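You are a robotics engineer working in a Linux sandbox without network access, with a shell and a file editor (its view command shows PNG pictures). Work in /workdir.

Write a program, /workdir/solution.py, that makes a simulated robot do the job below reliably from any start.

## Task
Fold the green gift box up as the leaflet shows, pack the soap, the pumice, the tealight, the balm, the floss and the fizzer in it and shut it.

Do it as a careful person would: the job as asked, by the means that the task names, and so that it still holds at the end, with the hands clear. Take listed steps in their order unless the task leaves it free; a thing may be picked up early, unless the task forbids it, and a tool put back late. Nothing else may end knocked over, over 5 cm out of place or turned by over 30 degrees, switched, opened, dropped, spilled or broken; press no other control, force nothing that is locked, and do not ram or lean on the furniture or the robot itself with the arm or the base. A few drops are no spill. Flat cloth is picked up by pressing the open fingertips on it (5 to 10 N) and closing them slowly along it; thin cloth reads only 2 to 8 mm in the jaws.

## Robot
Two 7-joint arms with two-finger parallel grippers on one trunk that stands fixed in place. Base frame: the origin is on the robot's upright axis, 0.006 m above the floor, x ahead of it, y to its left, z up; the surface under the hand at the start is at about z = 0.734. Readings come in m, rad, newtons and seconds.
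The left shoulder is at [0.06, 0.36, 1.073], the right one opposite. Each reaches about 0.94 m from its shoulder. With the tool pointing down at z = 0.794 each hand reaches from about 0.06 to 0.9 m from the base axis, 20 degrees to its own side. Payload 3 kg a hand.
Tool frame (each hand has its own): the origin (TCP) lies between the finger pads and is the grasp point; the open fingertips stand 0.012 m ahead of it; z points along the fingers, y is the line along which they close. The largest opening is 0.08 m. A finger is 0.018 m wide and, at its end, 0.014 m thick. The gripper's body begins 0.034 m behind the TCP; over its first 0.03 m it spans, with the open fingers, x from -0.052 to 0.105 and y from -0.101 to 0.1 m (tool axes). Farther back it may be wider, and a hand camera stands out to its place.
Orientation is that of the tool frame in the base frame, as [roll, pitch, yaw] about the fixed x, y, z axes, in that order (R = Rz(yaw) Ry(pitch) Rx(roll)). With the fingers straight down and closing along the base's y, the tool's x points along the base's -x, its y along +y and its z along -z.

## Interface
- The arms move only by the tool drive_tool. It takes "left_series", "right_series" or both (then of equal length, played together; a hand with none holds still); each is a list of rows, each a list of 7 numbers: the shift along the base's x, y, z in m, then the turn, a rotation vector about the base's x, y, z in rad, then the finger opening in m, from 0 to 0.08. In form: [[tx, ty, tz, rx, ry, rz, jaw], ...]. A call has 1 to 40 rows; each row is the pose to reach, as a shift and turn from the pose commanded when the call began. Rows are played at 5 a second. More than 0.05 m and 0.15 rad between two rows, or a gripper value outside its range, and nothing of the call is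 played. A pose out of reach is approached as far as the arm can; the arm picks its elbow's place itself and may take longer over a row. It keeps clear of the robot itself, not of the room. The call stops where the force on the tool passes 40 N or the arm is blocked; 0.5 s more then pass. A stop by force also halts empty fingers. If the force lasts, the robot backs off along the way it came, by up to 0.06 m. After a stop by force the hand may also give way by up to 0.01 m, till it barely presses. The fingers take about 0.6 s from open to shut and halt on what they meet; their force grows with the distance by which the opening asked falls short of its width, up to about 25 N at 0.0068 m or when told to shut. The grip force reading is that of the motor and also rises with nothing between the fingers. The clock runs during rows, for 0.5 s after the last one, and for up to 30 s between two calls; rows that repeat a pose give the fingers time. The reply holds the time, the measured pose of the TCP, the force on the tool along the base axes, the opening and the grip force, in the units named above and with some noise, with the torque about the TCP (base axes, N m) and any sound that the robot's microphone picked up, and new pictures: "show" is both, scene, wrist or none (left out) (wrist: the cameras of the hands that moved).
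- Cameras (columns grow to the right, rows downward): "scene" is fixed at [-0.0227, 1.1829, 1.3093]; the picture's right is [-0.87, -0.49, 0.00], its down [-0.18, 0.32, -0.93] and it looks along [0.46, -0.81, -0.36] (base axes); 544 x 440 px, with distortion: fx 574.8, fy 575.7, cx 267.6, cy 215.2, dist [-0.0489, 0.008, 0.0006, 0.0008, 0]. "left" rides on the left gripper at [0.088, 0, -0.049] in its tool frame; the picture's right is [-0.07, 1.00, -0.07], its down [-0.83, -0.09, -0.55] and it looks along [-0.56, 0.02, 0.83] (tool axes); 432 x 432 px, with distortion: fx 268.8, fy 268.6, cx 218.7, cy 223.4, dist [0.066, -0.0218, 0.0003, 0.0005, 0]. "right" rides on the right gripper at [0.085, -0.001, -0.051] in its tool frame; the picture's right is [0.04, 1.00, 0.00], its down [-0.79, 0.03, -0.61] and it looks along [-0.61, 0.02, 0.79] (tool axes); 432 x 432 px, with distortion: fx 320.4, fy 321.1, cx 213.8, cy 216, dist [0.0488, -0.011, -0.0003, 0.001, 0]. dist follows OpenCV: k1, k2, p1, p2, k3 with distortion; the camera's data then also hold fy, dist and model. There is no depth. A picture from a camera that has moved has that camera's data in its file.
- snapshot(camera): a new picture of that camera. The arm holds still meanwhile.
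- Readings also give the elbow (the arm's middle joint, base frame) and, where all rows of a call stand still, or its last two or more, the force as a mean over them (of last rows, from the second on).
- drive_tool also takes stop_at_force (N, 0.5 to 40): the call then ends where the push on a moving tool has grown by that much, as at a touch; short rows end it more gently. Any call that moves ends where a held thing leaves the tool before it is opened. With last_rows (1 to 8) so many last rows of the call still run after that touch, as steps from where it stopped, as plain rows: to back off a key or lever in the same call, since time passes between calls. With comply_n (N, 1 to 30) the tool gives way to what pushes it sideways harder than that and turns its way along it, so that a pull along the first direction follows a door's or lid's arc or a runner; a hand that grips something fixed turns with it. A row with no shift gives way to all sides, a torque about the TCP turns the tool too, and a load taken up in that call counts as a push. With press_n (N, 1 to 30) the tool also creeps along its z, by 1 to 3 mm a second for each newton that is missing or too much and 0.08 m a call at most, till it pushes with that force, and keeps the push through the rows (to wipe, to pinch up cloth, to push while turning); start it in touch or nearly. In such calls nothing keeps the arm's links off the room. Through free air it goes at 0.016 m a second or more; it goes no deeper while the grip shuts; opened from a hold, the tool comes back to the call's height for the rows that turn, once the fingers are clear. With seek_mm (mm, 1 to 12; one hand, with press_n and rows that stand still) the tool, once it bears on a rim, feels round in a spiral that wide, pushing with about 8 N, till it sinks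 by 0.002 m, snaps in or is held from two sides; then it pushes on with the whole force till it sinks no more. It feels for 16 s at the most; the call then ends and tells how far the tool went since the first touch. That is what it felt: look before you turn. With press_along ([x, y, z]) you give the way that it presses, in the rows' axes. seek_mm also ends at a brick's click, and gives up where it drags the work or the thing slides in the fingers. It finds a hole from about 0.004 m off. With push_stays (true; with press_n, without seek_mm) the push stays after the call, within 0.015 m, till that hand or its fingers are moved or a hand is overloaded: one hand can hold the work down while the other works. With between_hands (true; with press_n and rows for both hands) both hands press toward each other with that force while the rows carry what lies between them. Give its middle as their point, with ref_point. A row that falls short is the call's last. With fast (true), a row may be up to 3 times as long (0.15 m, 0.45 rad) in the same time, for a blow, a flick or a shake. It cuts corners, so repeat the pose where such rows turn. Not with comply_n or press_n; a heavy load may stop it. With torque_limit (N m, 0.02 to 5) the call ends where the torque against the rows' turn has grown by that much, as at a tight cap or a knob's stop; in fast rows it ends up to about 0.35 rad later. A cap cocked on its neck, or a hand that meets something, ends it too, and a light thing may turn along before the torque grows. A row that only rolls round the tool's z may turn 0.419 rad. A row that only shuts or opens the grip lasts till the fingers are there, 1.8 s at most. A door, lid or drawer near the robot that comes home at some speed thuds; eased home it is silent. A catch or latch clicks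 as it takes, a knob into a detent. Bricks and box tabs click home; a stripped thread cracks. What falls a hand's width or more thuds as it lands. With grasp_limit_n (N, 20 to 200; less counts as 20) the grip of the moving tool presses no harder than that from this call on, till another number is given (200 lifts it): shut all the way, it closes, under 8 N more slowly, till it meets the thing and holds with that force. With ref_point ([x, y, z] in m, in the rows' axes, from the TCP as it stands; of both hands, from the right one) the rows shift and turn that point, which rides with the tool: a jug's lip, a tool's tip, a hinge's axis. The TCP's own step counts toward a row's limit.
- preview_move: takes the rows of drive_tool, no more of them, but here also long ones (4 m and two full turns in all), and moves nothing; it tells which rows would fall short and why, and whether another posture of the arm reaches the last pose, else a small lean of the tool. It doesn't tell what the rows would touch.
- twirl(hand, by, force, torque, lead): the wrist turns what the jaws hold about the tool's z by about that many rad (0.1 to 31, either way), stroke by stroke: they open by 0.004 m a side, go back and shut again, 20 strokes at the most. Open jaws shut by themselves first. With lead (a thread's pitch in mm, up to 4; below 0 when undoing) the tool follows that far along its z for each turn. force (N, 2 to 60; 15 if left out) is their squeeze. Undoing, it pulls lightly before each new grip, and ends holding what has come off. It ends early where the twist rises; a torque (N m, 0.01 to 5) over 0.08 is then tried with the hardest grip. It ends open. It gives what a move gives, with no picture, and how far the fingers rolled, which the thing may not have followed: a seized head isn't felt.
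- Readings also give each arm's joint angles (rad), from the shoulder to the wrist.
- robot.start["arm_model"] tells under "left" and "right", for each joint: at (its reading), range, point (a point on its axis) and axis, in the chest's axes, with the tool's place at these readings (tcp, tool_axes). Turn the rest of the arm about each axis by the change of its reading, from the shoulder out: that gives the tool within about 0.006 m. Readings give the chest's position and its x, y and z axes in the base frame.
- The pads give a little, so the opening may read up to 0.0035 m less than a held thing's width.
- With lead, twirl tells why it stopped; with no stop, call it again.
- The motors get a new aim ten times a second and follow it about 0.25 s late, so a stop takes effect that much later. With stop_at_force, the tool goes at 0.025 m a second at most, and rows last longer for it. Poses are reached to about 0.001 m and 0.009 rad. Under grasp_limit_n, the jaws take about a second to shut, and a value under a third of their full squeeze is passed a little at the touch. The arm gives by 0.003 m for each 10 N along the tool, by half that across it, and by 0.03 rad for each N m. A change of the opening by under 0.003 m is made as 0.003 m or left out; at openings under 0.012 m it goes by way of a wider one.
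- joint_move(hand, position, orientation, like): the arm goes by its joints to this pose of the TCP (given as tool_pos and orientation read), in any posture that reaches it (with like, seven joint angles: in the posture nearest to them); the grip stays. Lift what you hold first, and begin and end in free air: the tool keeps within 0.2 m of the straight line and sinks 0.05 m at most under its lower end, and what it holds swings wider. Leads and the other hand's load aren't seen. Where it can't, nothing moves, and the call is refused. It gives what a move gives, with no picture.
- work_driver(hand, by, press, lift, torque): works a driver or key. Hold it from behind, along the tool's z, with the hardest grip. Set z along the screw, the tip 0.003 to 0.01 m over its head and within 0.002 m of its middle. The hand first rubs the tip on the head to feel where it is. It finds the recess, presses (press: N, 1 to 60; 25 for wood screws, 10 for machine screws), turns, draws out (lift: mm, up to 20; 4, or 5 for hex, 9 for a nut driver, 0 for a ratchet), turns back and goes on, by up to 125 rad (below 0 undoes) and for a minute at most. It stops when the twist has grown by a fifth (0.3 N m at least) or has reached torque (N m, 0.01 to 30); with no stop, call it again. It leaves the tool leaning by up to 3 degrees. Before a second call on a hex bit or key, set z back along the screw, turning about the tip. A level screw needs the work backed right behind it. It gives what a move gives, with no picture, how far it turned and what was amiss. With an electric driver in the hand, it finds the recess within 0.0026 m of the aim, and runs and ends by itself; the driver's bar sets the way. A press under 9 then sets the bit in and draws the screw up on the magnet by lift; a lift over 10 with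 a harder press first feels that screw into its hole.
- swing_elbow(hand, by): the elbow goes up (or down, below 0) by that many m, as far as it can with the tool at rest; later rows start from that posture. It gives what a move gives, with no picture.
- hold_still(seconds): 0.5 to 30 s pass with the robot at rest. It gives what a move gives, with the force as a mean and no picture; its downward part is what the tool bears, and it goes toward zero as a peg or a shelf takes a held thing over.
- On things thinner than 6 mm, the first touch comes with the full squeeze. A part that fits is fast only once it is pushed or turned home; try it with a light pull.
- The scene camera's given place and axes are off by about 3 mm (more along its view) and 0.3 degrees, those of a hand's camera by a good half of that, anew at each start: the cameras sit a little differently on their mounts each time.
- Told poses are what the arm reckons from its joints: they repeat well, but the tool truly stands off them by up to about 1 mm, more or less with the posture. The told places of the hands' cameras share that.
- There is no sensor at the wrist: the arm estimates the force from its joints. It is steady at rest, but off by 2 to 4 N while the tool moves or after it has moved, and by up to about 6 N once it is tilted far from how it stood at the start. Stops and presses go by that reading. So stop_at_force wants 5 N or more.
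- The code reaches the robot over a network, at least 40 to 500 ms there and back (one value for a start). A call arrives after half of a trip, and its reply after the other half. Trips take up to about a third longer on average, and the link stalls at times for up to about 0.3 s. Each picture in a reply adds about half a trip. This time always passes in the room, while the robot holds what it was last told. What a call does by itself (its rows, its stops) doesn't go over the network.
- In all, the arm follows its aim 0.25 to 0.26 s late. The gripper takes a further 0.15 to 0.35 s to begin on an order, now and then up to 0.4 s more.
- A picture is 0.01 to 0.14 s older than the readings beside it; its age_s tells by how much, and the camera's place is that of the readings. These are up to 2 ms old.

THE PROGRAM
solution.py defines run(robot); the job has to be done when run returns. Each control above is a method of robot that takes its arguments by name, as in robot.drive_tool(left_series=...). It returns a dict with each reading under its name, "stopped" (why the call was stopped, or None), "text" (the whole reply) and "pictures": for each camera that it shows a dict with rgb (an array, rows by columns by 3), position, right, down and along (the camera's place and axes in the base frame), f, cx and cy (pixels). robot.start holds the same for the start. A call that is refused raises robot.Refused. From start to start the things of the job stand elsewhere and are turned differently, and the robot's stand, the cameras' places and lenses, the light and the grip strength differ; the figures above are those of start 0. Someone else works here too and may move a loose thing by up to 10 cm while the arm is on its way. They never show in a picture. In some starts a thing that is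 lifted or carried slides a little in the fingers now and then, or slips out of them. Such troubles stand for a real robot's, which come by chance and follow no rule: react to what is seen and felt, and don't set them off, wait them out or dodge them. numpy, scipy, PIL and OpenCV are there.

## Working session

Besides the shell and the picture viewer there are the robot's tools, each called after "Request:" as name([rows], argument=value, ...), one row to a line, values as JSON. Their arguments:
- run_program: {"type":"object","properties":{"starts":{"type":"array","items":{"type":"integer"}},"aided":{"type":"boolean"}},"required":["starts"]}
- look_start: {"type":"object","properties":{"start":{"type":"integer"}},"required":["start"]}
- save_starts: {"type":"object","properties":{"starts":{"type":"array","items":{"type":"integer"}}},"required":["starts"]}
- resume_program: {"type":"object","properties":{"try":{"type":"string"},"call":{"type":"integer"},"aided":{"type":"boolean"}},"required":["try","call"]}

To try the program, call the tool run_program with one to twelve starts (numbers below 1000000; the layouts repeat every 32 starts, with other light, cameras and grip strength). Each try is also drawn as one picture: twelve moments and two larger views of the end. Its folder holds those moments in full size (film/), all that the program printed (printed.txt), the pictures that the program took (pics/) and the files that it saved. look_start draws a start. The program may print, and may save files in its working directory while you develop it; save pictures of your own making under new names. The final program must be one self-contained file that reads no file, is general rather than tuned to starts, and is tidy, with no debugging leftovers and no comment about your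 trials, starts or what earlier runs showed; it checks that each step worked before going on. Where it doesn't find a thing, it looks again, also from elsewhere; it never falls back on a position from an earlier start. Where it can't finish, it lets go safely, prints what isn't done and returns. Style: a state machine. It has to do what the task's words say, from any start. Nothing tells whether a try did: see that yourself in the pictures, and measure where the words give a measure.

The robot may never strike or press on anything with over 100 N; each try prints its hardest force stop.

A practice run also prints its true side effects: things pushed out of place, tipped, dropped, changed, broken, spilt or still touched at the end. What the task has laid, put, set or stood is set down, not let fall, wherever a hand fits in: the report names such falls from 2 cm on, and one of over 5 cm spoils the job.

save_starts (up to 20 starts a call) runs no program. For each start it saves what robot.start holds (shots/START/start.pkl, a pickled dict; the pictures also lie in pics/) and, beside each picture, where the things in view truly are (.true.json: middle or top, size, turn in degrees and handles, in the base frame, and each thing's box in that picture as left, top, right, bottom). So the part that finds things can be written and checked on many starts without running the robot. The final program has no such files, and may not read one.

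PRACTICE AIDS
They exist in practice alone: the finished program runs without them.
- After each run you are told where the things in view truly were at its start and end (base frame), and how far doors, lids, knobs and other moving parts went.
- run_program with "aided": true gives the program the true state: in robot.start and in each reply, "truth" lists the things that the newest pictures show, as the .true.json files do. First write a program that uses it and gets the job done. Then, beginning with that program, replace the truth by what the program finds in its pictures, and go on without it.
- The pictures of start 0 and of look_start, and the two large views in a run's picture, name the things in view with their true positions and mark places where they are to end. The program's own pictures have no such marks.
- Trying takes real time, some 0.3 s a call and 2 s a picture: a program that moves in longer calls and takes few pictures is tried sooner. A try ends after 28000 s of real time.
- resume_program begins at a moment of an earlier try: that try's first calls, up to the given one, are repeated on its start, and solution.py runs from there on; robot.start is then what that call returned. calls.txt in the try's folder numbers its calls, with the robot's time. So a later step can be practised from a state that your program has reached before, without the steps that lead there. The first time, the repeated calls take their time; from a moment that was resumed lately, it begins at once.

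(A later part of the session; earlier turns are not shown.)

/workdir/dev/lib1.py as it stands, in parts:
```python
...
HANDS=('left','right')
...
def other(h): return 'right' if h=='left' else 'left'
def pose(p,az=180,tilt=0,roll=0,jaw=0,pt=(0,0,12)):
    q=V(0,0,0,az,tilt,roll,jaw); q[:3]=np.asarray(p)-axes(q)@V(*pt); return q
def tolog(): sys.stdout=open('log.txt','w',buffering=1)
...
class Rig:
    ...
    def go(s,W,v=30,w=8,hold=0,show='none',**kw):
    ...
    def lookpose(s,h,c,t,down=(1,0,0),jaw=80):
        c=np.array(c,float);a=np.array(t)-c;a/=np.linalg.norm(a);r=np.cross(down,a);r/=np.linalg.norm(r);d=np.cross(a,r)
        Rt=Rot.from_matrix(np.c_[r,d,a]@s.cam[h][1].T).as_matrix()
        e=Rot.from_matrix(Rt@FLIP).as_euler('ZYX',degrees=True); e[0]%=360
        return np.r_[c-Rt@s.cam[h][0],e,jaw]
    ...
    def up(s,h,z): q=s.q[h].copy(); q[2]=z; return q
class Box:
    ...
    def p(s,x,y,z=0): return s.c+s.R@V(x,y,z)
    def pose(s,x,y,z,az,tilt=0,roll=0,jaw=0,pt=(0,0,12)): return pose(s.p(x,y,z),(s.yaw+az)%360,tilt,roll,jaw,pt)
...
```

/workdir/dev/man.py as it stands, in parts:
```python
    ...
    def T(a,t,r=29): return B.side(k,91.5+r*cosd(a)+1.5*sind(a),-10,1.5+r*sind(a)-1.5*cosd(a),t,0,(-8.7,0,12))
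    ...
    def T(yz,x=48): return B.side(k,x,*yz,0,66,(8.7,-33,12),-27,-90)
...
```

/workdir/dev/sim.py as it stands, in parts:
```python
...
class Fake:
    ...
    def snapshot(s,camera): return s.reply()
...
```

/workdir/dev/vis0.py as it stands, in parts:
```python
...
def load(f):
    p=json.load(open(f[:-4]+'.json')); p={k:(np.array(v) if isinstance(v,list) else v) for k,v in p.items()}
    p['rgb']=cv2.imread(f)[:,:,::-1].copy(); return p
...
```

Request:
resume_program(try="042_start2", call=195, aided=true)

```text
start 2: the program ran to its end; ended at 523 s after 10 calls; force stops 0; side effects: none; picture: runs/043_start2/film.png
truly, at the start (base frame, m): green gift box middle [0.565, -0.05, 0.744], turned -91.0 degrees; soap middle [0.594, -0.245, 0.751], turned -68.0 degrees; green gift box inside top [0.567, -0.05, 0.745], turned -91.0 degrees; pumice middle [0.498, -0.224, 0.752], turned -56.0 degrees; tealight middle [0.531, -0.448, 0.751], turned 33.0 degrees; balm middle [0.578, 0.2, 0.752], turned -120.0 degrees; floss middle [0.712, 0.224, 0.751], turned -158.0 degrees; fizzer middle [0.531, 0.302, 0.752], turned -125.0 degrees; green gift box right front ear middle [0.479, -0.159, 0.744], turned to 0.0 degrees (shut 90.0, open 0.0); green gift box right side middle [0.563, -0.161, 0.744], turned to 0.0 degrees (shut 90.0, open 0.0); green gift box front wall middle [0.482, -0.049, 0.744], turned to -0.0 degrees (shut 90.0, open 0.0); green gift box wall top middle [0.459, -0.048, 0.744], turned to -0.0 degrees (shut 90.0, open 0.0); green gift box inner wall middle [0.437, -0.048, 0.744], turned to 0.0 degrees (shut 90.0, open 0.0); green gift box right back ear middle [0.645, -0.162, 0.744], turned to 0.0 degrees (shut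 90.0, open 0.0); green gift box left front ear middle [0.482, 0.062, 0.744], turned to 0.0 degrees (shut 90.0, open 0.0); green gift box left side middle [0.567, 0.061, 0.744], turned to 0.0 degrees (shut 90.0, open 0.0)
truly, at the end (base frame, m): green gift box middle [0.501, -0.041, 0.744], turned -89.0 degrees; green gift box inside top [0.503, -0.041, 0.745], turned -89.0 degrees; floss middle [0.59, 0.1, 0.763], turned 153.0 degrees; green gift box right lid wing middle [0.507, -0.128, 0.768], turned to 87.1 degrees (shut 90.0, open 0.0); green gift box left lid wing middle [0.505, 0.047, 0.768], turned to 87.0 degrees (shut 90.0, open 0.0); green gift box right side middle [0.503, -0.132, 0.763], turned to 90.2 degrees (shut 90.0, open 0.0); green gift box left side middle [0.5, 0.051, 0.763], turned to 89.8 degrees (shut 90.0, open 0.0); green gift box lid middle [0.509, -0.041, 0.782], turned to 93.4 degrees (shut 90.0, open 0.0); green gift box wall top middle [0.44, -0.042, 0.782], turned to 90.2 degrees (shut 90.0, open 0.0); green gift box lid flap middle [0.449, -0.042, 0.767], turned to 85.6 degrees (shut 90.0, open 0.0); green gift box inner wall middle [0.444, -0.042, 0.763], turned to 88.8 degrees (shut 90.0, open 0.0); green gift box back wall middle [0.567, -0.04, 0.763], turned to 86.6 degrees (shut 90.0, open 0.0); green gift box front wall middle [0.437, -0.042, 0.763], turned to 89.2 degrees (shut 90.0, open 0.0)
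truly, parts that move: green gift box right front ear turns from 90 (shut) to 0 (open) degrees: 0 at the start, 0 to 0 on the way, 0 at the end; green gift box right side turns from 90 (shut) to 0 (open) degrees: 0 at the start, 0 to 90.3 on the way, 90.2 at the end; green gift box front wall turns from 90 (shut) to 0 (open) degrees: -0 at the start, -0 to 90.6 on the way, 89.2 at the end; green gift box wall top turns from 90 (shut) to 0 (open) degrees: -0 at the start, -0 to 90.2 on the way, 90.2 at the end; green gift box inner wall turns from 90 (shut) to 0 (open) degrees: 0 at the start, 0 to 92.6 on the way, 88.8 at the end; green gift box right back ear turns from 90 (shut) to 0 (open) degrees: 0 at the start, 0 to 89.1 on the way, 89.1 at the end; green gift box left front ear turns from 90 (shut) to 0 (open) degrees: 0 at the start, 0 to 0 on the way, 0 at the end; green gift box left side turns from 90 (shut) to 0 (open) degrees: 0 at the start, 0 to 89.9 on the way, 89.8 at the end
```

```bash
/workdir/dev/l
```

```text
== 043_start2/
[501.2 -40.8 742.4] -89.0
1 Roff  |l e[-1.3  0.5 -3.5] F[-2  1 -1] w79.9 |r e[ 0.   0.1 -0.3] F[ 0 -2  1] w79.9 bw=87 llw=87 l=87 lf=90 rlw=87 ([0.501, -0.041, 0.744], -89.0, 0)
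3 z44  |l e[-1.3  0.5 -3.4] F[-1  1 -1] w79.9 |r e[-0.1  0.1  0.9] F[-3 -3  2] w79.9 bw=86 llw=87 l=91 lf=88 rlw=87 ([0.502, -0.041, 0.744], -89.0, 0)
4 z41  |l e[-1.3  0.5 -3.4] F[-2  1 -1] w79.9 |r e[-0.4  0.1  0.1] F[ 1 -4  2] w79.9 bw=86 llw=87 l=92 lf=86 ([0.502, -0.041, 0.744], -89.0, 0)
5 z38  |l e[-1.4  0.5 -3.4] F[-1  1 -1] w79.9 |r e[-0.2  0.2  1.2] F[ 1 -2  3] w79.9 bw=86 llw=87 l=93 lf=86 ([0.502, -0.041, 0.744], -89.0, 0)
6 z35  |l e[-1.5  0.5 -3.3] F[-2  1 -1] w79.9 |r e[-0.2  0.2  4.1] F[-1 -4  9] w79.9 bw=87 llw=87 l=93 lf=86 ([0.502, -0.041, 0.744], -89.0, 0)
7 rel  |l e[-1.3  0.5 -3.5] F[-1  1 -2] w79.9 |r e[ 0.  -0.7 -1. ] F[ 0 -2  0] w79.9 bw=87 llw=87 l=93 lf=86 rlw=87 ([0.501, -0.041, 0.744], -89.0, 0)
8 end  |l e[-0.8  0.1 -3.4] F[ 0  0 -1] w79.9 |r e[ 0.6 -0.2 -0.5] F[1 0 2] w79.9 bw=87 llw=87 l=93 lf=86 rlw=87 ([0.501, -0.041, 0.744], -89.0, 0)
9 end  |l e[-0.9  0.1 -3.4] F[ 0  0 -1] w79.9 |r e[ 0.6 -0.1 -0.8] F[ 0 -2  2] w79.9 bw=87 llw=87 l=93 lf=86 rlw=87 ([0.501, -0.041, 0.744], -89.0, 0)
```

View /workdir/runs/043_start2/film.png

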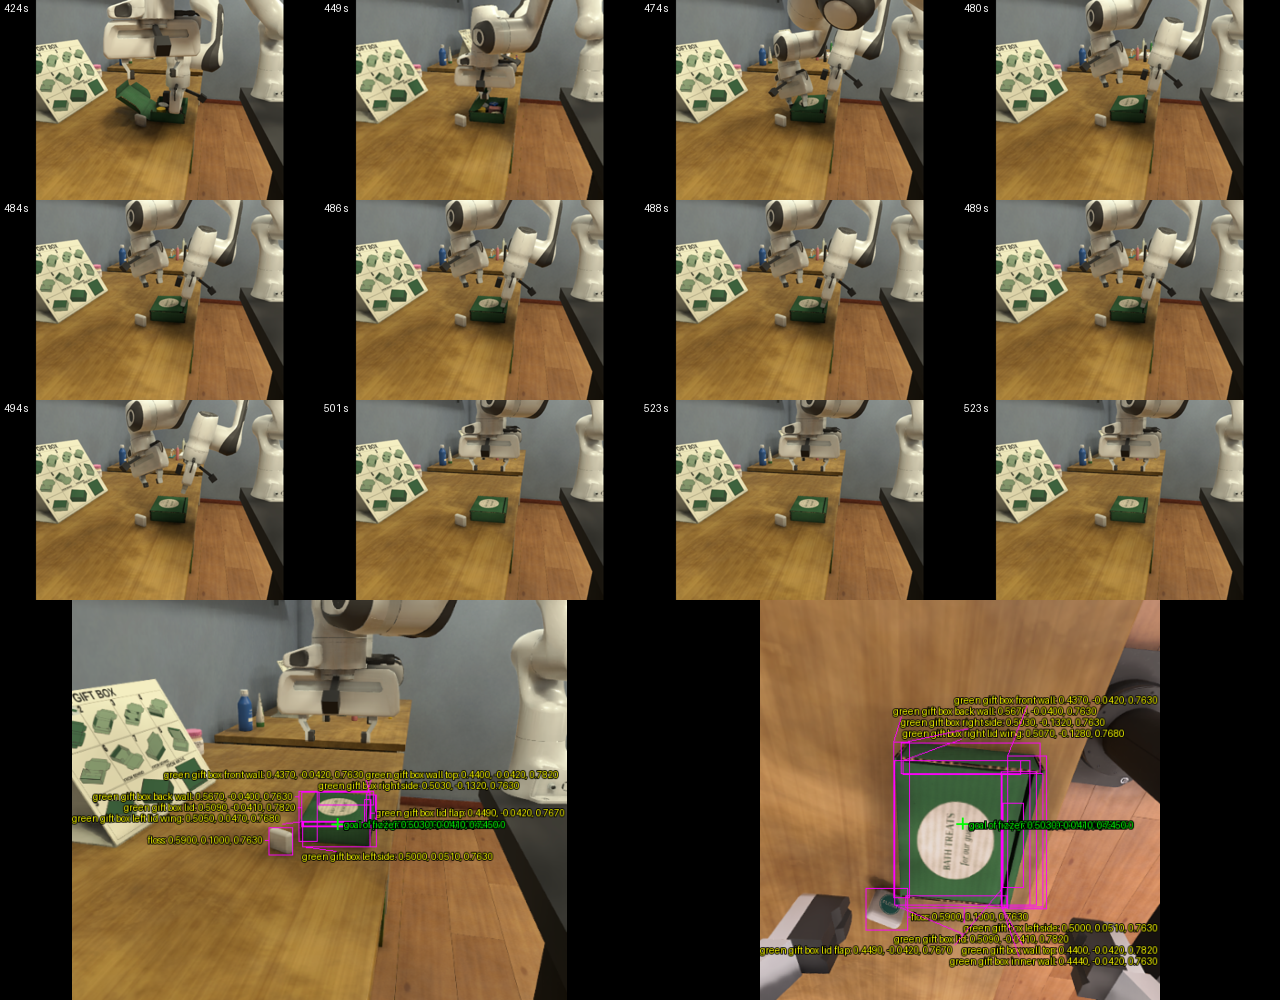

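```bash
cd /workdir
cat > solution.py <<'E'
import sys; sys.path.insert(0,'/workdir/dev')
from man import *
def run(robot):
    tolog()
    g=Rig(robot); D=dict(survey=[],close={},start=robot.start)
    g.go({h:g.up(h,1075) for h in HANDS})
    for cx,cy,tx,ty in ((400,450,470,450),(600,450,720,450),(600,160,720,140),(400,160,470,140)):
        o=g.go({h:g.lookpose(h,(cx,k*cy,1150),(tx,k*ty,740)) for h,k in zip(HANDS,(1,-1))},v=45,hold=1,show='wrist')
        D['survey']+=[o['pictures'][h] for h in HANDS]
    D['T']=dict(g.T); z=g.T['box']['centre'][2]*1000-1.5
    g.go({h:pose((480,k*330,z+160),180,jaw=80) for h,k in zip(HANDS,(1,-1))},v=45)
    for n in ('soap','pumice','tealight','balm','floss','fizzer'):
        t=g.T[n]; p=np.array(t['centre'])*1000; h='left' if p[1]>-40 else 'right'; k=1 if h=='left' else -1
        o=g.go({h:pose((p[0],p[1],z+75),(t['yaw']-90)%180+90,jaw=80),other(h):pose((480,-k*330,z+160),180,jaw=80)},v=45,hold=1,show='none')
        o=robot.snapshot(camera=h)
        D['close'][n]=(o['pictures'][h],o.get('truth'),g.q[h])
    pickle.dump(D,open('data.pkl','wb'))
E
python - <<'E'
import json,glob,numpy as np
S={}
for f in sorted(glob.glob('/workdir/shots/*/pics/*.true.json')):
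    d=json.load(open(f)); d=d if isinstance(d,list) else d.get('things',d)
    for t in d:
        S.setdefault(t['name'],{})[f.split('/')[3]]=t
for n in S:
    a=np.array([t['size'] for t in S[n].values() if 'size' in t])
    if len(a): print(n,len(a),a.min(0),a.max(0),(a/a[:,:1]).mean(0).round(3),(a/a[:,:1]).std(0).round(3))
print(list(S['soap'].values())[0])
E
```

```text
green gift box 32 [0.183 0.128 0.003] [0.183 0.128 0.003] [1.    0.699 0.016] [0. 0. 0.]
soap 32 [0.05  0.033 0.017] [0.058 0.039 0.019] [1.    0.668 0.336] [0.    0.006 0.02 ]
green gift box inside 32 [0.156 0.091] [0.156 0.091] [1.    0.583] [0. 0.]
pumice 32 [0.052 0.034 0.018] [0.06  0.04  0.021] [1.    0.659 0.343] [0.    0.008 0.025]
tealight 32 [0.035 0.035 0.015] [0.041 0.041 0.017] [1.   1.   0.42] [0.    0.    0.025]
balm 32 [0.04  0.04  0.017] [0.046 0.046 0.019] [1.    1.    0.428] [0.    0.    0.027]
floss 32 [0.043 0.037 0.016] [0.05  0.043 0.018] [1.    0.869 0.373] [0.    0.008 0.022]
fizzer 32 [0.039 0.039 0.018] [0.045 0.045 0.021] [1.    1.    0.452] [0.    0.    0.028]
{'name': 'soap', 'centre': [0.555, -0.177, 0.743], 'size': [0.057, 0.038, 0.019], 'yaw': 102.0, 'tilt': 0, 'foot_top_z': [0.733, 0.752], 'box': [323, 205, 341, 219]}
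```

Request:
run_program(starts=[1,3,4,5,6,7,8,9,10,11,14,15], aided=true)

```text
start 1: the program ran to its end; ended at 32 s after 18 calls; force stops 0; side effects: none; picture: runs/044_start1/film.png
truly, at the start (base frame, m): green gift box middle [0.574, -0.001, 0.743], turned -83.0 degrees; soap middle [0.67, 0.163, 0.751], turned -133.0 degrees; green gift box inside top [0.576, 0.0, 0.744], turned -83.0 degrees; pumice middle [0.627, -0.322, 0.751], turned 113.0 degrees; tealight middle [0.621, -0.195, 0.749], turned 68.0 degrees; balm middle [0.742, -0.274, 0.75], turned 90.0 degrees; floss middle [0.504, 0.227, 0.749], turned 124.0 degrees; fizzer middle [0.616, 0.24, 0.751], turned 102.0 degrees; green gift box left back ear middle [0.642, 0.119, 0.743], turned to 0.0 degrees (shut 90.0, open 0.0); green gift box left side middle [0.561, 0.109, 0.743], turned to 0.0 degrees (shut 90.0, open 0.0); green gift box right front ear middle [0.505, -0.121, 0.743], turned to 0.0 degrees (shut 90.0, open 0.0); green gift box right side middle [0.588, -0.11, 0.743], turned to 0.0 degrees (shut 90.0, open 0.0); green gift box left lid wing middle [0.724, 0.12, 0.743], turned to 0.0 degrees (shut 90.0, open 0.0); green gift box left front ear middle [0.477, 0.098, 0.743], turned to 0.0 degrees (shut 90.0, open 0.0); green gift box right back ear middle [0.67, -0.1, 0.743], turned to 0.0 degrees (shut 90.0, open 0.0); green gift box back wall middle [0.657, 0.01, 0.743], turned to -0.0 degrees (shut 90.0, open 0.0)
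truly, at the end (base frame, m): green gift box middle [0.574, -0.001, 0.743], turned -83.0 degrees; soap middle [0.67, 0.163, 0.751], turned -133.0 degrees; green gift box inside top [0.576, 0.0, 0.744], turned -83.0 degrees; pumice middle [0.627, -0.322, 0.751], turned 113.0 degrees; tealight middle [0.621, -0.195, 0.749], turned 68.0 degrees; balm middle [0.742, -0.274, 0.75], turned 90.0 degrees; floss middle [0.504, 0.227, 0.749], turned 124.0 degrees; fizzer middle [0.616, 0.24, 0.751], turned 102.0 degrees; green gift box left back ear middle [0.642, 0.119, 0.743], turned to 0.0 degrees (shut 90.0, open 0.0); green gift box left side middle [0.561, 0.109, 0.743], turned to 0.0 degrees (shut 90.0, open 0.0); green gift box left lid wing middle [0.724, 0.12, 0.743], turned to 0.0 degrees (shut 90.0, open 0.0); green gift box left front ear middle [0.477, 0.098, 0.743], turned to 0.0 degrees (shut 90.0, open 0.0); green gift box back wall middle [0.657, 0.01, 0.743], turned to -0.0 degrees (shut 90.0, open 0.0); green gift box lid middle [0.734, 0.02, 0.743], turned to -0.0 degrees (shut 90.0, open 0.0); green gift box right front ear middle [0.505, -0.121, 0.743], turned to 0.0 degrees (shut 90.0, open 0.0); green gift box front wall middle [0.492, -0.011, 0.743], turned to -0.0 degrees (shut 90.0, open 0.0)
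truly, parts that move: green gift box left back ear turns from 90 (shut) to 0 (open) degrees: 0 at the start, 0 to 0 on the way, 0 at the end; green gift box left side turns from 90 (shut) to 0 (open) degrees: 0 at the start, 0 to 0 on the way, 0 at the end; green gift box right front ear turns from 90 (shut) to 0 (open) degrees: 0 at the start, 0 to 0 on the way, 0 at the end; green gift box right side turns from 90 (shut) to 0 (open) degrees: 0 at the start, 0 to 0 on the way, 0 at the end; green gift box left lid wing turns from 90 (shut) to 0 (open) degrees: 0 at the start, 0 to 0 on the way, 0 at the end; green gift box left front ear turns from 90 (shut) to 0 (open) degrees: 0 at the start, 0 to 0 on the way, 0 at the end; green gift box right back ear turns from 90 (shut) to 0 (open) degrees: 0 at the start, 0 to 0 on the way, 0 at the end; green gift box back wall turns from 90 (shut) to 0 (open) degrees: -0 at the start, -0 to -0 on the way, -0 at the end

start 3: the program crashed; ended at 20 s after 12 calls; force stops 0; side effects: none; picture: runs/044_start3/film.png
truly, at the start (base frame, m): green gift box middle [0.565, -0.283, 0.735], turned -59.0 degrees; soap middle [0.558, 0.15, 0.743], turned -38.0 degrees; green gift box inside top [0.566, -0.282, 0.736], turned -59.0 degrees; pumice middle [0.612, -0.499, 0.743], turned 141.0 degrees; tealight middle [0.808, 0.041, 0.741], turned -122.0 degrees; balm middle [0.662, -0.003, 0.743], turned -149.0 degrees; floss middle [0.465, -0.456, 0.741], turned -175.0 degrees; fizzer middle [0.534, -0.483, 0.743], turned 73.0 degrees; green gift box inner wall middle [0.456, -0.35, 0.735], turned to 0.0 degrees (shut 90.0, open 0.0); green gift box wall top middle [0.475, -0.338, 0.735], turned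 to -0.0 degrees (shut 90.0, open 0.0); green gift box front wall middle [0.494, -0.327, 0.735], turned to -0.0 degrees (shut 90.0, open 0.0); green gift box right front ear middle [0.551, -0.421, 0.735], turned to 0.0 degrees (shut 90.0, open 0.0); green gift box left front ear middle [0.436, -0.233, 0.735], turned to 0.0 degrees (shut 90.0, open 0.0); green gift box right side middle [0.623, -0.377, 0.735], turned to 0.0 degrees (shut 90.0, open 0.0); green gift box left side middle [0.507, -0.189, 0.735], turned to 0.0 degrees (shut 90.0, open 0.0); green gift box left back ear middle [0.578, -0.146, 0.735], turned to 0.0 degrees (shut 90.0, open 0.0)
truly, at the end (base frame, m): green gift box middle [0.565, -0.283, 0.735], turned -59.0 degrees; soap middle [0.558, 0.15, 0.743], turned -38.0 degrees; green gift box inside top [0.566, -0.282, 0.736], turned -59.0 degrees; pumice middle [0.612, -0.499, 0.743], turned 141.0 degrees; tealight middle [0.808, 0.041, 0.741], turned -122.0 degrees; balm middle [0.662, -0.003, 0.743], turned -149.0 degrees; floss middle [0.465, -0.456, 0.741], turned -175.0 degrees; fizzer middle [0.534, -0.483, 0.743], turned 73.0 degrees; green gift box wall top middle [0.475, -0.338, 0.735], turned to -0.0 degrees (shut 90.0, open 0.0); green gift box front wall middle [0.494, -0.327, 0.735], turned to -0.0 degrees (shut 90.0, open 0.0); green gift box inner wall middle [0.456, -0.35, 0.735], turned to 0.0 degrees (shut 90.0, open 0.0); green gift box left front ear middle [0.436, -0.233, 0.735], turned to 0.0 degrees (shut 90.0, open 0.0); green gift box right front ear middle [0.551, -0.421, 0.735], turned to 0.0 degrees (shut 90.0, open 0.0); green gift box left side middle [0.507, -0.189, 0.735], turned to 0.0 degrees (shut 90.0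, open 0.0); green gift box lid flap middle [0.765, -0.16, 0.735], turned to 0.0 degrees (shut 90.0, open 0.0); green gift box right side middle [0.623, -0.377, 0.735], turned to 0.0 degrees (shut 90.0, open 0.0)
truly, parts that move: green gift box inner wall turns from 90 (shut) to 0 (open) degrees: 0 at the start, 0 to 0 on the way, 0 at the end; green gift box wall top turns from 90 (shut) to 0 (open) degrees: -0 at the start, -0 to -0 on the way, -0 at the end; green gift box front wall turns from 90 (shut) to 0 (open) degrees: -0 at the start, -0 to -0 on the way, -0 at the end; green gift box right front ear turns from 90 (shut) to 0 (open) degrees: 0 at the start, 0 to 0 on the way, 0 at the end; green gift box left front ear turns from 90 (shut) to 0 (open) degrees: 0 at the start, 0 to 0 on the way, 0 at the end; green gift box right side turns from 90 (shut) to 0 (open) degrees: 0 at the start, 0 to 0 on the way, 0 at the end; green gift box left side turns from 90 (shut) to 0 (open) degrees: 0 at the start, 0 to 0 on the way, 0 at the end; green gift box left back ear turns from 90 (shut) to 0 (open) degrees: 0 at the start, 0 to 0 on the way, 0 at the end
Traceback (most recent call last):
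  File "solution.py", line 14, in run
    o=g.go({h:pose((p[0],p[1],z+75),(t['yaw']-90)%180+90,jaw=80),other(h):pose((480,-k*330,z+160),180,jaw=80)},v=45,hold=1,show='none')
  File "/workdir/dev/lib1.py", line 57, in go
    if 'out of reach' in o['text']: s.r.snapshot(camera='scene'); raise Stop('reach')
                                                                  ^^^^^^^^^^^^^^^^^^^
lib1.Stop: reach

start 4: the program ran to its end; ended at 31 s after 18 calls; force stops 0; side effects: none; picture: runs/044_start4/film.png
truly, at the start (base frame, m): green gift box middle [0.625, 0.028, 0.743], turned -60.0 degrees; soap middle [0.451, 0.105, 0.75], turned -160.0 degrees; green gift box inside top [0.627, 0.029, 0.744], turned -60.0 degrees; pumice middle [0.692, -0.254, 0.751], turned 142.0 degrees; tealight middle [0.51, -0.228, 0.749], turned -138.0 degrees; balm middle [0.478, 0.297, 0.75], turned -163.0 degrees; floss middle [0.564, -0.318, 0.75], turned -3.0 degrees; fizzer middle [0.596, 0.224, 0.75], turned -63.0 degrees; green gift box right front ear middle [0.607, -0.109, 0.743], turned to 0.0 degrees (shut 90.0, open 0.0); green gift box inner wall middle [0.514, -0.035, 0.743], turned to 0.0 degrees (shut 90.0, open 0.0); green gift box wall top middle [0.534, -0.024, 0.743], turned to -0.0 degrees (shut 90.0, open 0.0); green gift box right side middle [0.68, -0.068, 0.743], turned to 0.0 degrees (shut 90.0, open 0.0); green gift box front wall middle [0.553, -0.013, 0.743], turned to -0.0 degrees (shut 90.0, open 0.0); green gift box left back ear middle [0.642, 0.165, 0.743], turned to 0.0 degrees (shut 90.0, open 0.0); green gift box left side middle [0.57, 0.124, 0.743], turned to 0.0 degrees (shut 90.0, open 0.0); green gift box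 left lid wing middle [0.718, 0.197, 0.743], turned to 0.0 degrees (shut 90.0, open 0.0)
truly, at the end (base frame, m): green gift box middle [0.625, 0.028, 0.743], turned -60.0 degrees; soap middle [0.451, 0.105, 0.75], turned -160.0 degrees; green gift box inside top [0.627, 0.029, 0.744], turned -60.0 degrees; pumice middle [0.692, -0.254, 0.751], turned 142.0 degrees; tealight middle [0.51, -0.228, 0.749], turned -138.0 degrees; balm middle [0.478, 0.297, 0.75], turned -163.0 degrees; floss middle [0.564, -0.318, 0.75], turned -3.0 degrees; fizzer middle [0.596, 0.224, 0.75], turned -63.0 degrees; green gift box left back ear middle [0.642, 0.165, 0.743], turned to 0.0 degrees (shut 90.0, open 0.0); green gift box left side middle [0.57, 0.124, 0.743], turned to 0.0 degrees (shut 90.0, open 0.0); green gift box left lid wing middle [0.718, 0.197, 0.743], turned to 0.0 degrees (shut 90.0, open 0.0); green gift box left front ear middle [0.497, 0.082, 0.743], turned to 0.0 degrees (shut 90.0, open 0.0); green gift box back wall middle [0.698, 0.07, 0.743], turned to -0.0 degrees (shut 90.0, open 0.0); green gift box lid middle [0.765, 0.108, 0.743], turned to -0.0 degrees (shut 90.0, open 0.0); green gift box front wall middle [0.553, -0.013, 0.743], turned to -0.0 degrees (shut 90.0, open 0.0); green gift box lid flap middle [0.829, 0.145, 0.743], turned to 0.0 degrees (shut 90.0, open 0.0)
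truly, parts that move: green gift box right front ear turns from 90 (shut) to 0 (open) degrees: 0 at the start, 0 to 0 on the way, 0 at the end; green gift box inner wall turns from 90 (shut) to 0 (open) degrees: 0 at the start, 0 to 0 on the way, 0 at the end; green gift box wall top turns from 90 (shut) to 0 (open) degrees: -0 at the start, -0 to -0 on the way, -0 at the end; green gift box right side turns from 90 (shut) to 0 (open) degrees: 0 at the start, 0 to 0 on the way, 0 at the end; green gift box front wall turns from 90 (shut) to 0 (open) degrees: -0 at the start, -0 to -0 on the way, -0 at the end; green gift box left back ear turns from 90 (shut) to 0 (open) degrees: 0 at the start, 0 to 0 on the way, 0 at the end; green gift box left side turns from 90 (shut) to 0 (open) degrees: 0 at the start, 0 to 0 on the way, 0 at the end; green gift box left lid wing turns from 90 (shut) to 0 (open) degrees: 0 at the start, 0 to 0 on the way, 0 at the end

start 5: the program crashed; ended at 21 s after 10 calls; force stops 0; side effects: none; picture: runs/044_start5/film.png
truly, at the start (base frame, m): green gift box middle [0.622, -0.068, 0.739], turned -78.0 degrees; soap middle [0.692, -0.247, 0.746], turned 173.0 degrees; green gift box inside top [0.624, -0.068, 0.741], turned -78.0 degrees; pumice middle [0.862, -0.164, 0.747], turned 114.0 degrees; tealight middle [0.762, 0.386, 0.746], turned 106.0 degrees; balm middle [0.839, -0.248, 0.747], turned 28.0 degrees; floss middle [0.671, 0.264, 0.747], turned 128.0 degrees; fizzer middle [0.791, 0.193, 0.748], turned -176.0 degrees; green gift box left back ear middle [0.679, 0.057, 0.739], turned to 0.0 degrees (shut 90.0, open 0.0); green gift box left side middle [0.598, 0.04, 0.739], turned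 to 0.0 degrees (shut 90.0, open 0.0); green gift box left lid wing middle [0.76, 0.065, 0.739], turned to 0.0 degrees (shut 90.0, open 0.0); green gift box left front ear middle [0.516, 0.022, 0.739], turned to 0.0 degrees (shut 90.0, open 0.0); green gift box back wall middle [0.703, -0.051, 0.739], turned to -0.0 degrees (shut 90.0, open 0.0); green gift box lid middle [0.78, -0.034, 0.739], turned to -0.0 degrees (shut 90.0, open 0.0); green gift box front wall middle [0.541, -0.086, 0.739], turned to -0.0 degrees (shut 90.0, open 0.0)
truly, at the end (base frame, m): green gift box middle [0.622, -0.068, 0.739], turned -78.0 degrees; soap middle [0.692, -0.247, 0.746], turned 173.0 degrees; green gift box inside top [0.624, -0.068, 0.741], turned -78.0 degrees; pumice middle [0.862, -0.164, 0.747], turned 114.0 degrees; tealight middle [0.762, 0.386, 0.746], turned 106.0 degrees; balm middle [0.839, -0.248, 0.747], turned 28.0 degrees; floss middle [0.671, 0.264, 0.747], turned 128.0 degrees; fizzer middle [0.791, 0.193, 0.748], turned -176.0 degrees; green gift box right lid wing middle [0.804, -0.132, 0.739], turned to 0.0 degrees (shut 90.0, open 0.0); green gift box right back ear middle [0.726, -0.158, 0.739], turned to 0.0 degrees (shut 90.0, open 0.0); green gift box lid middle [0.78, -0.034, 0.739], turned to -0.0 degrees (shut 90.0, open 0.0); green gift box lid flap middle [0.852, -0.018, 0.739], turned to 0.0 degrees (shut 90.0, open 0.0); green gift box back wall middle [0.703, -0.051, 0.739], turned to -0.0 degrees (shut 90.0, open 0.0); green gift box right side middle [0.646, -0.176, 0.739], turned to 0.0 degrees (shut 90.0, open 0.0); green gift box left lid wing middle [0.76, 0.065, 0.739], turned to 0.0 degrees (shut 90.0, open 0.0); green gift box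 right front ear middle [0.563, -0.194, 0.739], turned to 0.0 degrees (shut 90.0, open 0.0)
truly, parts that move: green gift box left back ear turns from 90 (shut) to 0 (open) degrees: 0 at the start, 0 to 0 on the way, 0 at the end; green gift box left side turns from 90 (shut) to 0 (open) degrees: 0 at the start, 0 to 0 on the way, 0 at the end; green gift box left lid wing turns from 90 (shut) to 0 (open) degrees: 0 at the start, 0 to 0 on the way, 0 at the end; green gift box left front ear turns from 90 (shut) to 0 (open) degrees: 0 at the start, 0 to 0 on the way, 0 at the end; green gift box back wall turns from 90 (shut) to 0 (open) degrees: -0 at the start, -0 to -0 on the way, -0 at the end; green gift box lid turns from 90 (shut) to 0 (open) degrees: -0 at the start, -0 to -0 on the way, -0 at the end; green gift box front wall turns from 90 (shut) to 0 (open) degrees: -0 at the start, -0 to -0 on the way, -0 at the end; green gift box right front ear turns from 90 (shut) to 0 (open) degrees: 0 at the start, 0 to 0 on the way, 0 at the end
Traceback (most recent call last):
  File "solution.py", line 14, in run
    o=g.go({h:pose((p[0],p[1],z+75),(t['yaw']-90)%180+90,jaw=80),other(h):pose((480,-k*330,z+160),180,jaw=80)},v=45,hold=1,show='none')
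  File "/workdir/dev/lib1.py", line 57, in go
    if 'out of reach' in o['text']: s.r.snapshot(camera='scene'); raise Stop('reach')
                                                                  ^^^^^^^^^^^^^^^^^^^
lib1.Stop: reach

start 6: the program ran to its end; ended at 27 s after 18 calls; force stops 0; side effects: none; picture: runs/044_start6/film.png
truly, at the start (base frame, m): green gift box middle [0.556, -0.05, 0.75], turned 69.0 degrees; soap middle [0.508, 0.332, 0.758], turned 56.0 degrees; green gift box inside top [0.554, -0.05, 0.751], turned 69.0 degrees; pumice middle [0.685, 0.22, 0.759], turned 95.0 degrees; tealight middle [0.501, 0.243, 0.756], turned 118.0 degrees; balm middle [0.604, -0.329, 0.758], turned 93.0 degrees; floss middle [0.742, -0.22, 0.757], turned -47.0 degrees; fizzer middle [0.432, -0.297, 0.758], turned -59.0 degrees; green gift box left front ear middle [0.595, -0.183, 0.75], turned to 0.0 degrees (shut 90.0, open 0.0); green gift box left side middle [0.517, -0.154, 0.75], turned to 0.0 degrees (shut 90.0, open 0.0); green gift box left back ear middle [0.44, -0.124, 0.75], turned to 0.0 degrees (shut 90.0, open 0.0); green gift box right back ear middle [0.518, 0.082, 0.75], turned to 0.0 degrees (shut 90.0, open 0.0); green gift box right side middle [0.595, 0.053, 0.75], turned to 0.0 degrees (shut 90.0, open 0.0); green gift box front wall middle [0.634, -0.08, 0.75], turned to -0.0 degrees (shut 90.0, open 0.0); green gift box right lid wing middle [0.439, 0.102, 0.75], turned to 0.0 degrees (shut 90.0, open 0.0); green gift box wall top middle [0.655, -0.088, 0.75], turned to -0.0 degrees (shut 90.0, open 0.0)
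truly, at the end (base frame, m): green gift box middle [0.556, -0.05, 0.75], turned 69.0 degrees; soap middle [0.508, 0.332, 0.758], turned 56.0 degrees; green gift box inside top [0.554, -0.05, 0.751], turned 69.0 degrees; pumice middle [0.685, 0.22, 0.759], turned 95.0 degrees; tealight middle [0.501, 0.243, 0.756], turned 118.0 degrees; balm middle [0.604, -0.329, 0.758], turned 93.0 degrees; floss middle [0.742, -0.22, 0.757], turned -47.0 degrees; fizzer middle [0.432, -0.297, 0.758], turned -59.0 degrees; green gift box left side middle [0.517, -0.154, 0.75], turned to 0.0 degrees (shut 90.0, open 0.0); green gift box left back ear middle [0.44, -0.124, 0.75], turned to 0.0 degrees (shut 90.0, open 0.0); green gift box left front ear middle [0.595, -0.183, 0.75], turned to 0.0 degrees (shut 90.0, open 0.0); green gift box right lid wing middle [0.439, 0.102, 0.75], turned to 0.0 degrees (shut 90.0, open 0.0); green gift box back wall middle [0.478, -0.021, 0.75], turned to -0.0 degrees (shut 90.0, open 0.0); green gift box right back ear middle [0.518, 0.082, 0.75], turned to 0.0 degrees (shut 90.0, open 0.0); green gift box front wall middle [0.634, -0.08, 0.75], turned to -0.0 degrees (shut 90.0, open 0.0); green gift box lid middle [0.405, 0.007, 0.75], turned to -0.0 degrees (shut 90.0, open 0.0)
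truly, parts that move: green gift box left front ear turns from 90 (shut) to 0 (open) degrees: 0 at the start, 0 to 0 on the way, 0 at the end; green gift box left side turns from 90 (shut) to 0 (open) degrees: 0 at the start, 0 to 0 on the way, 0 at the end; green gift box left back ear turns from 90 (shut) to 0 (open) degrees: 0 at the start, 0 to 0 on the way, 0 at the end; green gift box right back ear turns from 90 (shut) to 0 (open) degrees: 0 at the start, 0 to 0 on the way, 0 at the end; green gift box right side turns from 90 (shut) to 0 (open) degrees: 0 at the start, 0 to 0 on the way, 0 at the end; green gift box front wall turns from 90 (shut) to 0 (open) degrees: -0 at the start, -0 to -0 on the way, -0 at the end; green gift box right lid wing turns from 90 (shut) to 0 (open) degrees: 0 at the start, 0 to 0 on the way, 0 at the end; green gift box wall top turns from 90 (shut) to 0 (open) degrees: -0 at the start, -0 to -0 on the way, -0 at the end

start 7: the program ran to its end; ended at 25 s after 18 calls; force stops 0; side effects: none; picture: runs/044_start7/film.png
truly, at the start (base frame, m): green gift box middle [0.568, 0.012, 0.743], turned -111.0 degrees; soap middle [0.749, 0.186, 0.751], turned 145.0 degrees; green gift box inside top [0.57, 0.011, 0.745], turned -111.0 degrees; pumice middle [0.395, 0.244, 0.751], turned 177.0 degrees; tealight middle [0.528, -0.158, 0.75], turned 146.0 degrees; balm middle [0.608, -0.187, 0.751], turned -88.0 degrees; floss middle [0.455, -0.206, 0.75], turned -57.0 degrees; fizzer middle [0.449, 0.308, 0.752], turned 121.0 degrees; green gift box right side middle [0.529, -0.092, 0.743], turned to 0.0 degrees (shut 90.0, open 0.0); green gift box right back ear middle [0.606, -0.12, 0.743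], turned to 0.0 degrees (shut 90.0, open 0.0); green gift box right front ear middle [0.45, -0.062, 0.743], turned to 0.0 degrees (shut 90.0, open 0.0); green gift box right lid wing middle [0.686, -0.14, 0.743], turned to 0.0 degrees (shut 90.0, open 0.0); green gift box left front ear middle [0.528, 0.145, 0.743], turned to 0.0 degrees (shut 90.0, open 0.0); green gift box left side middle [0.607, 0.116, 0.743], turned to 0.0 degrees (shut 90.0, open 0.0); green gift box back wall middle [0.646, -0.017, 0.743], turned to -0.0 degrees (shut 90.0, open 0.0); green gift box front wall middle [0.49, 0.041, 0.743], turned to -0.0 degrees (shut 90.0, open 0.0)
truly, at the end (base frame, m): green gift box middle [0.568, 0.012, 0.743], turned -111.0 degrees; soap middle [0.749, 0.186, 0.751], turned 145.0 degrees; pumice middle [0.395, 0.244, 0.751], turned 177.0 degrees; tealight middle [0.528, -0.158, 0.75], turned 146.0 degrees; balm middle [0.608, -0.187, 0.751], turned -88.0 degrees; floss middle [0.455, -0.206, 0.75], turned -57.0 degrees; fizzer middle [0.449, 0.308, 0.752], turned 121.0 degrees; green gift box left front ear middle [0.528, 0.145, 0.743], turned to 0.0 degrees (shut 90.0, open 0.0); green gift box left side middle [0.607, 0.116, 0.743], turned to 0.0 degrees (shut 90.0, open 0.0); green gift box inner wall middle [0.449, 0.057, 0.743], turned to 0.0 degrees (shut 90.0, open 0.0); green gift box wall top middle [0.469, 0.049, 0.743], turned to -0.0 degrees (shut 90.0, open 0.0); green gift box front wall middle [0.49, 0.041, 0.743], turned to -0.0 degrees (shut 90.0, open 0.0); green gift box right side middle [0.529, -0.092, 0.743], turned to 0.0 degrees (shut 90.0, open 0.0); green gift box right back ear middle [0.606, -0.12, 0.743], turned to 0.0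 degrees (shut 90.0, open 0.0); green gift box right front ear middle [0.45, -0.062, 0.743], turned to 0.0 degrees (shut 90.0, open 0.0); green gift box right lid wing middle [0.686, -0.14, 0.743], turned to 0.0 degrees (shut 90.0, open 0.0)
truly, parts that move: green gift box right side turns from 90 (shut) to 0 (open) degrees: 0 at the start, 0 to 0 on the way, 0 at the end; green gift box right back ear turns from 90 (shut) to 0 (open) degrees: 0 at the start, 0 to 0 on the way, 0 at the end; green gift box right front ear turns from 90 (shut) to 0 (open) degrees: 0 at the start, 0 to 0 on the way, 0 at the end; green gift box right lid wing turns from 90 (shut) to 0 (open) degrees: 0 at the start, 0 to 0 on the way, 0 at the end; green gift box left front ear turns from 90 (shut) to 0 (open) degrees: 0 at the start, 0 to 0 on the way, 0 at the end; green gift box left side turns from 90 (shut) to 0 (open) degrees: 0 at the start, 0 to 0 on the way, 0 at the end; green gift box back wall turns from 90 (shut) to 0 (open) degrees: -0 at the start, -0 to -0 on the way, -0 at the end; green gift box front wall turns from 90 (shut) to 0 (open) degrees: -0 at the start, -0 to -0 on the way, -0 at the end

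start 8: the program crashed; ended at 25 s after 12 calls; force stops 0; side effects: none; picture: runs/044_start8/film.png
truly, at the start (base frame, m): green gift box middle [0.599, -0.145, 0.742], turned -67.0 degrees; soap middle [0.765, -0.338, 0.751], turned 108.0 degrees; green gift box inside top [0.601, -0.145, 0.744], turned -67.0 degrees; pumice middle [0.682, -0.324, 0.75], turned 88.0 degrees; tealight middle [0.842, 0.001, 0.749], turned -4.0 degrees; balm middle [0.623, 0.154, 0.75], turned 162.0 degrees; floss middle [0.533, -0.411, 0.749], turned -66.0 degrees; fizzer middle [0.544, 0.057, 0.751], turned 165.0 degrees; green gift box left side middle [0.556, -0.043, 0.742], turned to 0.0 degrees (shut 90.0, open 0.0); green gift box left front ear middle [0.479, -0.077, 0.742], turned to 0.0 degrees (shut 90.0, open 0.0); green gift box right front ear middle [0.565, -0.28, 0.742], turned to 0.0 degrees (shut 90.0, open 0.0); green gift box left back ear middle [0.632, -0.012, 0.742], turned to 0.0 degrees (shut 90.0, open 0.0); green gift box inner wall middle [0.482, -0.195, 0.742], turned to 0.0 degrees (shut 90.0, open 0.0); green gift box wall top middle [0.502, -0.187, 0.742], turned to -0.0 degrees (shut 90.0, open 0.0); green gift box front wall middle [0.523, -0.178, 0.742], turned to -0.0 degrees (shut 90.0, open 0.0); green gift box right side middle [0.642, -0.247, 0.742], turned to 0.0 degrees (shut 90.0, open 0.0)
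truly, at the end (base frame, m): green gift box middle [0.599, -0.145, 0.742], turned -67.0 degrees; soap middle [0.765, -0.338, 0.751], turned 108.0 degrees; green gift box inside top [0.601, -0.145, 0.744], turned -67.0 degrees; pumice middle [0.682, -0.324, 0.75], turned 88.0 degrees; tealight middle [0.842, 0.001, 0.749], turned -4.0 degrees; balm middle [0.623, 0.154, 0.75], turned 162.0 degrees; floss middle [0.533, -0.411, 0.749], turned -66.0 degrees; fizzer middle [0.544, 0.057, 0.751], turned 165.0 degrees; green gift box left lid wing middle [0.711, 0.011, 0.742], turned to 0.0 degrees (shut 90.0, open 0.0); green gift box lid flap middle [0.815, -0.054, 0.742], turned to 0.0 degrees (shut 90.0, open 0.0); green gift box lid middle [0.748, -0.082, 0.742], turned to -0.0 degrees (shut 90.0, open 0.0); green gift box right front ear middle [0.565, -0.28, 0.742], turned to 0.0 degrees (shut 90.0, open 0.0); green gift box left back ear middle [0.632, -0.012, 0.742], turned to 0.0 degrees (shut 90.0, open 0.0); green gift box inner wall middle [0.482, -0.195, 0.742], turned to 0.0 degrees (shut 90.0, open 0.0); green gift box wall top middle [0.502, -0.187, 0.742], turned to -0.0 degrees (shut 90.0, open 0.0); green gift box back wall middle [0.676, -0.113, 0.742], turned to -0.0 degrees (shut 90.0, open 0.0)
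truly, parts that move: green gift box left side turns from 90 (shut) to 0 (open) degrees: 0 at the start, 0 to 0 on the way, 0 at the end; green gift box left front ear turns from 90 (shut) to 0 (open) degrees: 0 at the start, 0 to 0 on the way, 0 at the end; green gift box right front ear turns from 90 (shut) to 0 (open) degrees: 0 at the start, 0 to 0 on the way, 0 at the end; green gift box left back ear turns from 90 (shut) to 0 (open) degrees: 0 at the start, 0 to 0 on the way, 0 at the end; green gift box inner wall turns from 90 (shut) to 0 (open) degrees: 0 at the start, 0 to 0 on the way, 0 at the end; green gift box wall top turns from 90 (shut) to 0 (open) degrees: -0 at the start, -0 to -0 on the way, -0 at the end; green gift box front wall turns from 90 (shut) to 0 (open) degrees: -0 at the start, -0 to -0 on the way, -0 at the end; green gift box right side turns from 90 (shut) to 0 (open) degrees: 0 at the start, 0 to 0 on the way, 0 at the end
Traceback (most recent call last):
  File "solution.py", line 14, in run
    o=g.go({h:pose((p[0],p[1],z+75),(t['yaw']-90)%180+90,jaw=80),other(h):pose((480,-k*330,z+160),180,jaw=80)},v=45,hold=1,show='none')
  File "/workdir/dev/lib1.py", line 57, in go
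    if 'out of reach' in o['text']: s.r.snapshot(camera='scene'); raise Stop('reach')
                                                                  ^^^^^^^^^^^^^^^^^^^
lib1.Stop: reach

start 9: the program ran to its end; ended at 32 s after 18 calls; force stops 0; side effects: none; picture: runs/044_start9/film.png
truly, at the start (base frame, m): green gift box middle [0.47, 0.117, 0.742], turned -108.0 degrees; soap middle [0.462, -0.1, 0.749], turned 174.0 degrees; green gift box inside top [0.471, 0.117, 0.743], turned -108.0 degrees; pumice middle [0.601, -0.198, 0.749], turned 30.0 degrees; tealight middle [0.518, 0.338, 0.748], turned 2.0 degrees; balm middle [0.369, 0.404, 0.749], turned 98.0 degrees; floss middle [0.595, 0.321, 0.748], turned 88.0 degrees; fizzer middle [0.614, -0.107, 0.75], turned -132.0 degrees; green gift box left side middle [0.504, 0.223, 0.742], turned to 0.0 degrees (shut 90.0, open 0.0); green gift box left front ear middle [0.424, 0.248, 0.742], turned to 0.0 degrees (shut 90.0, open 0.0); green gift box left back ear middle [0.582, 0.197, 0.742], turned to 0.0 degrees (shut 90.0, open 0.0); green gift box right lid wing middle [0.595, -0.029, 0.742], turned to 0.0 degrees (shut 90.0, open 0.0); green gift box right back ear middle [0.514, -0.013, 0.742], turned to 0.0 degrees (shut 90.0, open 0.0); green gift box lid flap middle [0.693, 0.045, 0.742], turned to 0.0 degrees (shut 90.0, open 0.0); green gift box left lid wing middle [0.657, 0.163, 0.742], turned to 0.0 degrees (shut 90.0, open 0.0); green gift box lid middle [0.623, 0.068, 0.742], turned to -0.0 degrees (shut 90.0, open 0.0)
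truly, at the end (base frame, m): green gift box middle [0.47, 0.117, 0.742], turned -108.0 degrees; soap middle [0.462, -0.1, 0.749], turned 174.0 degrees; green gift box inside top [0.471, 0.117, 0.743], turned -108.0 degrees; pumice middle [0.601, -0.198, 0.749], turned 30.0 degrees; tealight middle [0.518, 0.338, 0.748], turned 2.0 degrees; balm middle [0.369, 0.404, 0.749], turned 98.0 degrees; floss middle [0.595, 0.321, 0.748], turned 88.0 degrees; fizzer middle [0.614, -0.107, 0.75], turned -132.0 degrees; green gift box right lid wing middle [0.595, -0.029, 0.742], turned to 0.0 degrees (shut 90.0, open 0.0); green gift box right back ear middle [0.514, -0.013, 0.742], turned to 0.0 degrees (shut 90.0, open 0.0); green gift box lid flap middle [0.693, 0.045, 0.742], turned to 0.0 degrees (shut 90.0, open 0.0); green gift box lid middle [0.623, 0.068, 0.742], turned to -0.0 degrees (shut 90.0, open 0.0); green gift box left front ear middle [0.424, 0.248, 0.742], turned to 0.0 degrees (shut 90.0, open 0.0); green gift box left side middle [0.504, 0.223, 0.742], turned to 0.0 degrees (shut 90.0, open 0.0); green gift box back wall middle [0.549, 0.092, 0.742], turned to -0.0 degrees (shut 90.0, open 0.0); green gift box right side middle [0.436, 0.012, 0.742], turned to 0.0 degrees (shut 90.0, open 0.0)
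truly, parts that move: green gift box left side turns from 90 (shut) to 0 (open) degrees: 0 at the start, 0 to 0 on the way, 0 at the end; green gift box left front ear turns from 90 (shut) to 0 (open) degrees: 0 at the start, 0 to 0 on the way, 0 at the end; green gift box left back ear turns from 90 (shut) to 0 (open) degrees: 0 at the start, 0 to 0 on the way, 0 at the end; green gift box right lid wing turns from 90 (shut) to 0 (open) degrees: 0 at the start, 0 to 0 on the way, 0 at the end; green gift box right back ear turns from 90 (shut) to 0 (open) degrees: 0 at the start, 0 to 0 on the way, 0 at the end; green gift box lid flap turns from 90 (shut) to 0 (open) degrees: 0 at the start, 0 to 0 on the way, 0 at the end; green gift box left lid wing turns from 90 (shut) to 0 (open) degrees: 0 at the start, 0 to 0 on the way, 0 at the end; green gift box lid turns from 90 (shut) to 0 (open) degrees: -0 at the start, -0 to -0 on the way, -0 at the end

start 10: the program ran to its end; ended at 37 s after 18 calls; force stops 0; side effects: none; picture: runs/044_start10/film.png
truly, at the start (base frame, m): green gift box middle [0.567, -0.193, 0.733], turned -52.0 degrees; soap middle [0.657, 0.117, 0.74], turned -72.0 degrees; green gift box inside top [0.568, -0.192, 0.734], turned -52.0 degrees; pumice middle [0.558, -0.563, 0.741], turned -51.0 degrees; tealight middle [0.502, -0.403, 0.739], turned 83.0 degrees; balm middle [0.556, 0.187, 0.741], turned 161.0 degrees; floss middle [0.548, 0.062, 0.74], turned 121.0 degrees; fizzer middle [0.638, -0.414, 0.741], turned 123.0 degrees; green gift box right front ear middle [0.568, -0.332, 0.733], turned to 0.0 degrees (shut 90.0, open 0.0); green gift box left back ear middle [0.565, -0.055, 0.733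], turned to 0.0 degrees (shut 90.0, open 0.0); green gift box left lid wing middle [0.635, -0.013, 0.733], turned to 0.0 degrees (shut 90.0, open 0.0); green gift box left side middle [0.499, -0.105, 0.733], turned to 0.0 degrees (shut 90.0, open 0.0); green gift box inner wall middle [0.466, -0.271, 0.733], turned to 0.0 degrees (shut 90.0, open 0.0); green gift box wall top middle [0.483, -0.258, 0.733], turned to -0.0 degrees (shut 90.0, open 0.0); green gift box front wall middle [0.501, -0.244, 0.733], turned to -0.0 degrees (shut 90.0, open 0.0); green gift box left front ear middle [0.433, -0.157, 0.733], turned to 0.0 degrees (shut 90.0, open 0.0)
truly, at the end (base frame, m): green gift box middle [0.567, -0.193, 0.733], turned -52.0 degrees; soap middle [0.657, 0.117, 0.74], turned -72.0 degrees; green gift box inside top [0.568, -0.192, 0.734], turned -52.0 degrees; pumice middle [0.558, -0.563, 0.741], turned -51.0 degrees; tealight middle [0.502, -0.403, 0.739], turned 83.0 degrees; balm middle [0.556, 0.187, 0.741], turned 161.0 degrees; floss middle [0.548, 0.062, 0.74], turned 121.0 degrees; fizzer middle [0.638, -0.414, 0.741], turned 123.0 degrees; green gift box right front ear middle [0.568, -0.332, 0.733], turned to 0.0 degrees (shut 90.0, open 0.0); green gift box right side middle [0.635, -0.281, 0.733], turned to 0.0 degrees (shut 90.0, open 0.0); green gift box right back ear middle [0.7, -0.23, 0.733], turned to 0.0 degrees (shut 90.0, open 0.0); green gift box front wall middle [0.501, -0.244, 0.733], turned to -0.0 degrees (shut 90.0, open 0.0); green gift box wall top middle [0.483, -0.258, 0.733], turned to -0.0 degrees (shut 90.0, open 0.0); green gift box inner wall middle [0.466, -0.271, 0.733], turned to 0.0 degrees (shut 90.0, open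 0.0); green gift box right lid wing middle [0.758, -0.173, 0.733], turned to 0.0 degrees (shut 90.0, open 0.0); green gift box back wall middle [0.633, -0.142, 0.733], turned to -0.0 degrees (shut 90.0, open 0.0)
truly, parts that move: green gift box right front ear turns from 90 (shut) to 0 (open) degrees: 0 at the start, 0 to 0 on the way, 0 at the end; green gift box left back ear turns from 90 (shut) to 0 (open) degrees: 0 at the start, 0 to 0 on the way, 0 at the end; green gift box left lid wing turns from 90 (shut) to 0 (open) degrees: 0 at the start, 0 to 0 on the way, 0 at the end; green gift box left side turns from 90 (shut) to 0 (open) degrees: 0 at the start, 0 to 0 on the way, 0 at the end; green gift box inner wall turns from 90 (shut) to 0 (open) degrees: 0 at the start, 0 to 0 on the way, 0 at the end; green gift box wall top turns from 90 (shut) to 0 (open) degrees: -0 at the start, -0 to -0 on the way, -0 at the end; green gift box front wall turns from 90 (shut) to 0 (open) degrees: -0 at the start, -0 to -0 on the way, -0 at the end; green gift box left front ear turns from 90 (shut) to 0 (open) degrees: 0 at the start, 0 to 0 on the way, 0 at the end

start 11: the program ran to its end; ended at 29 s after 18 calls; force stops 0; side effects: none; picture: runs/044_start11/film.png
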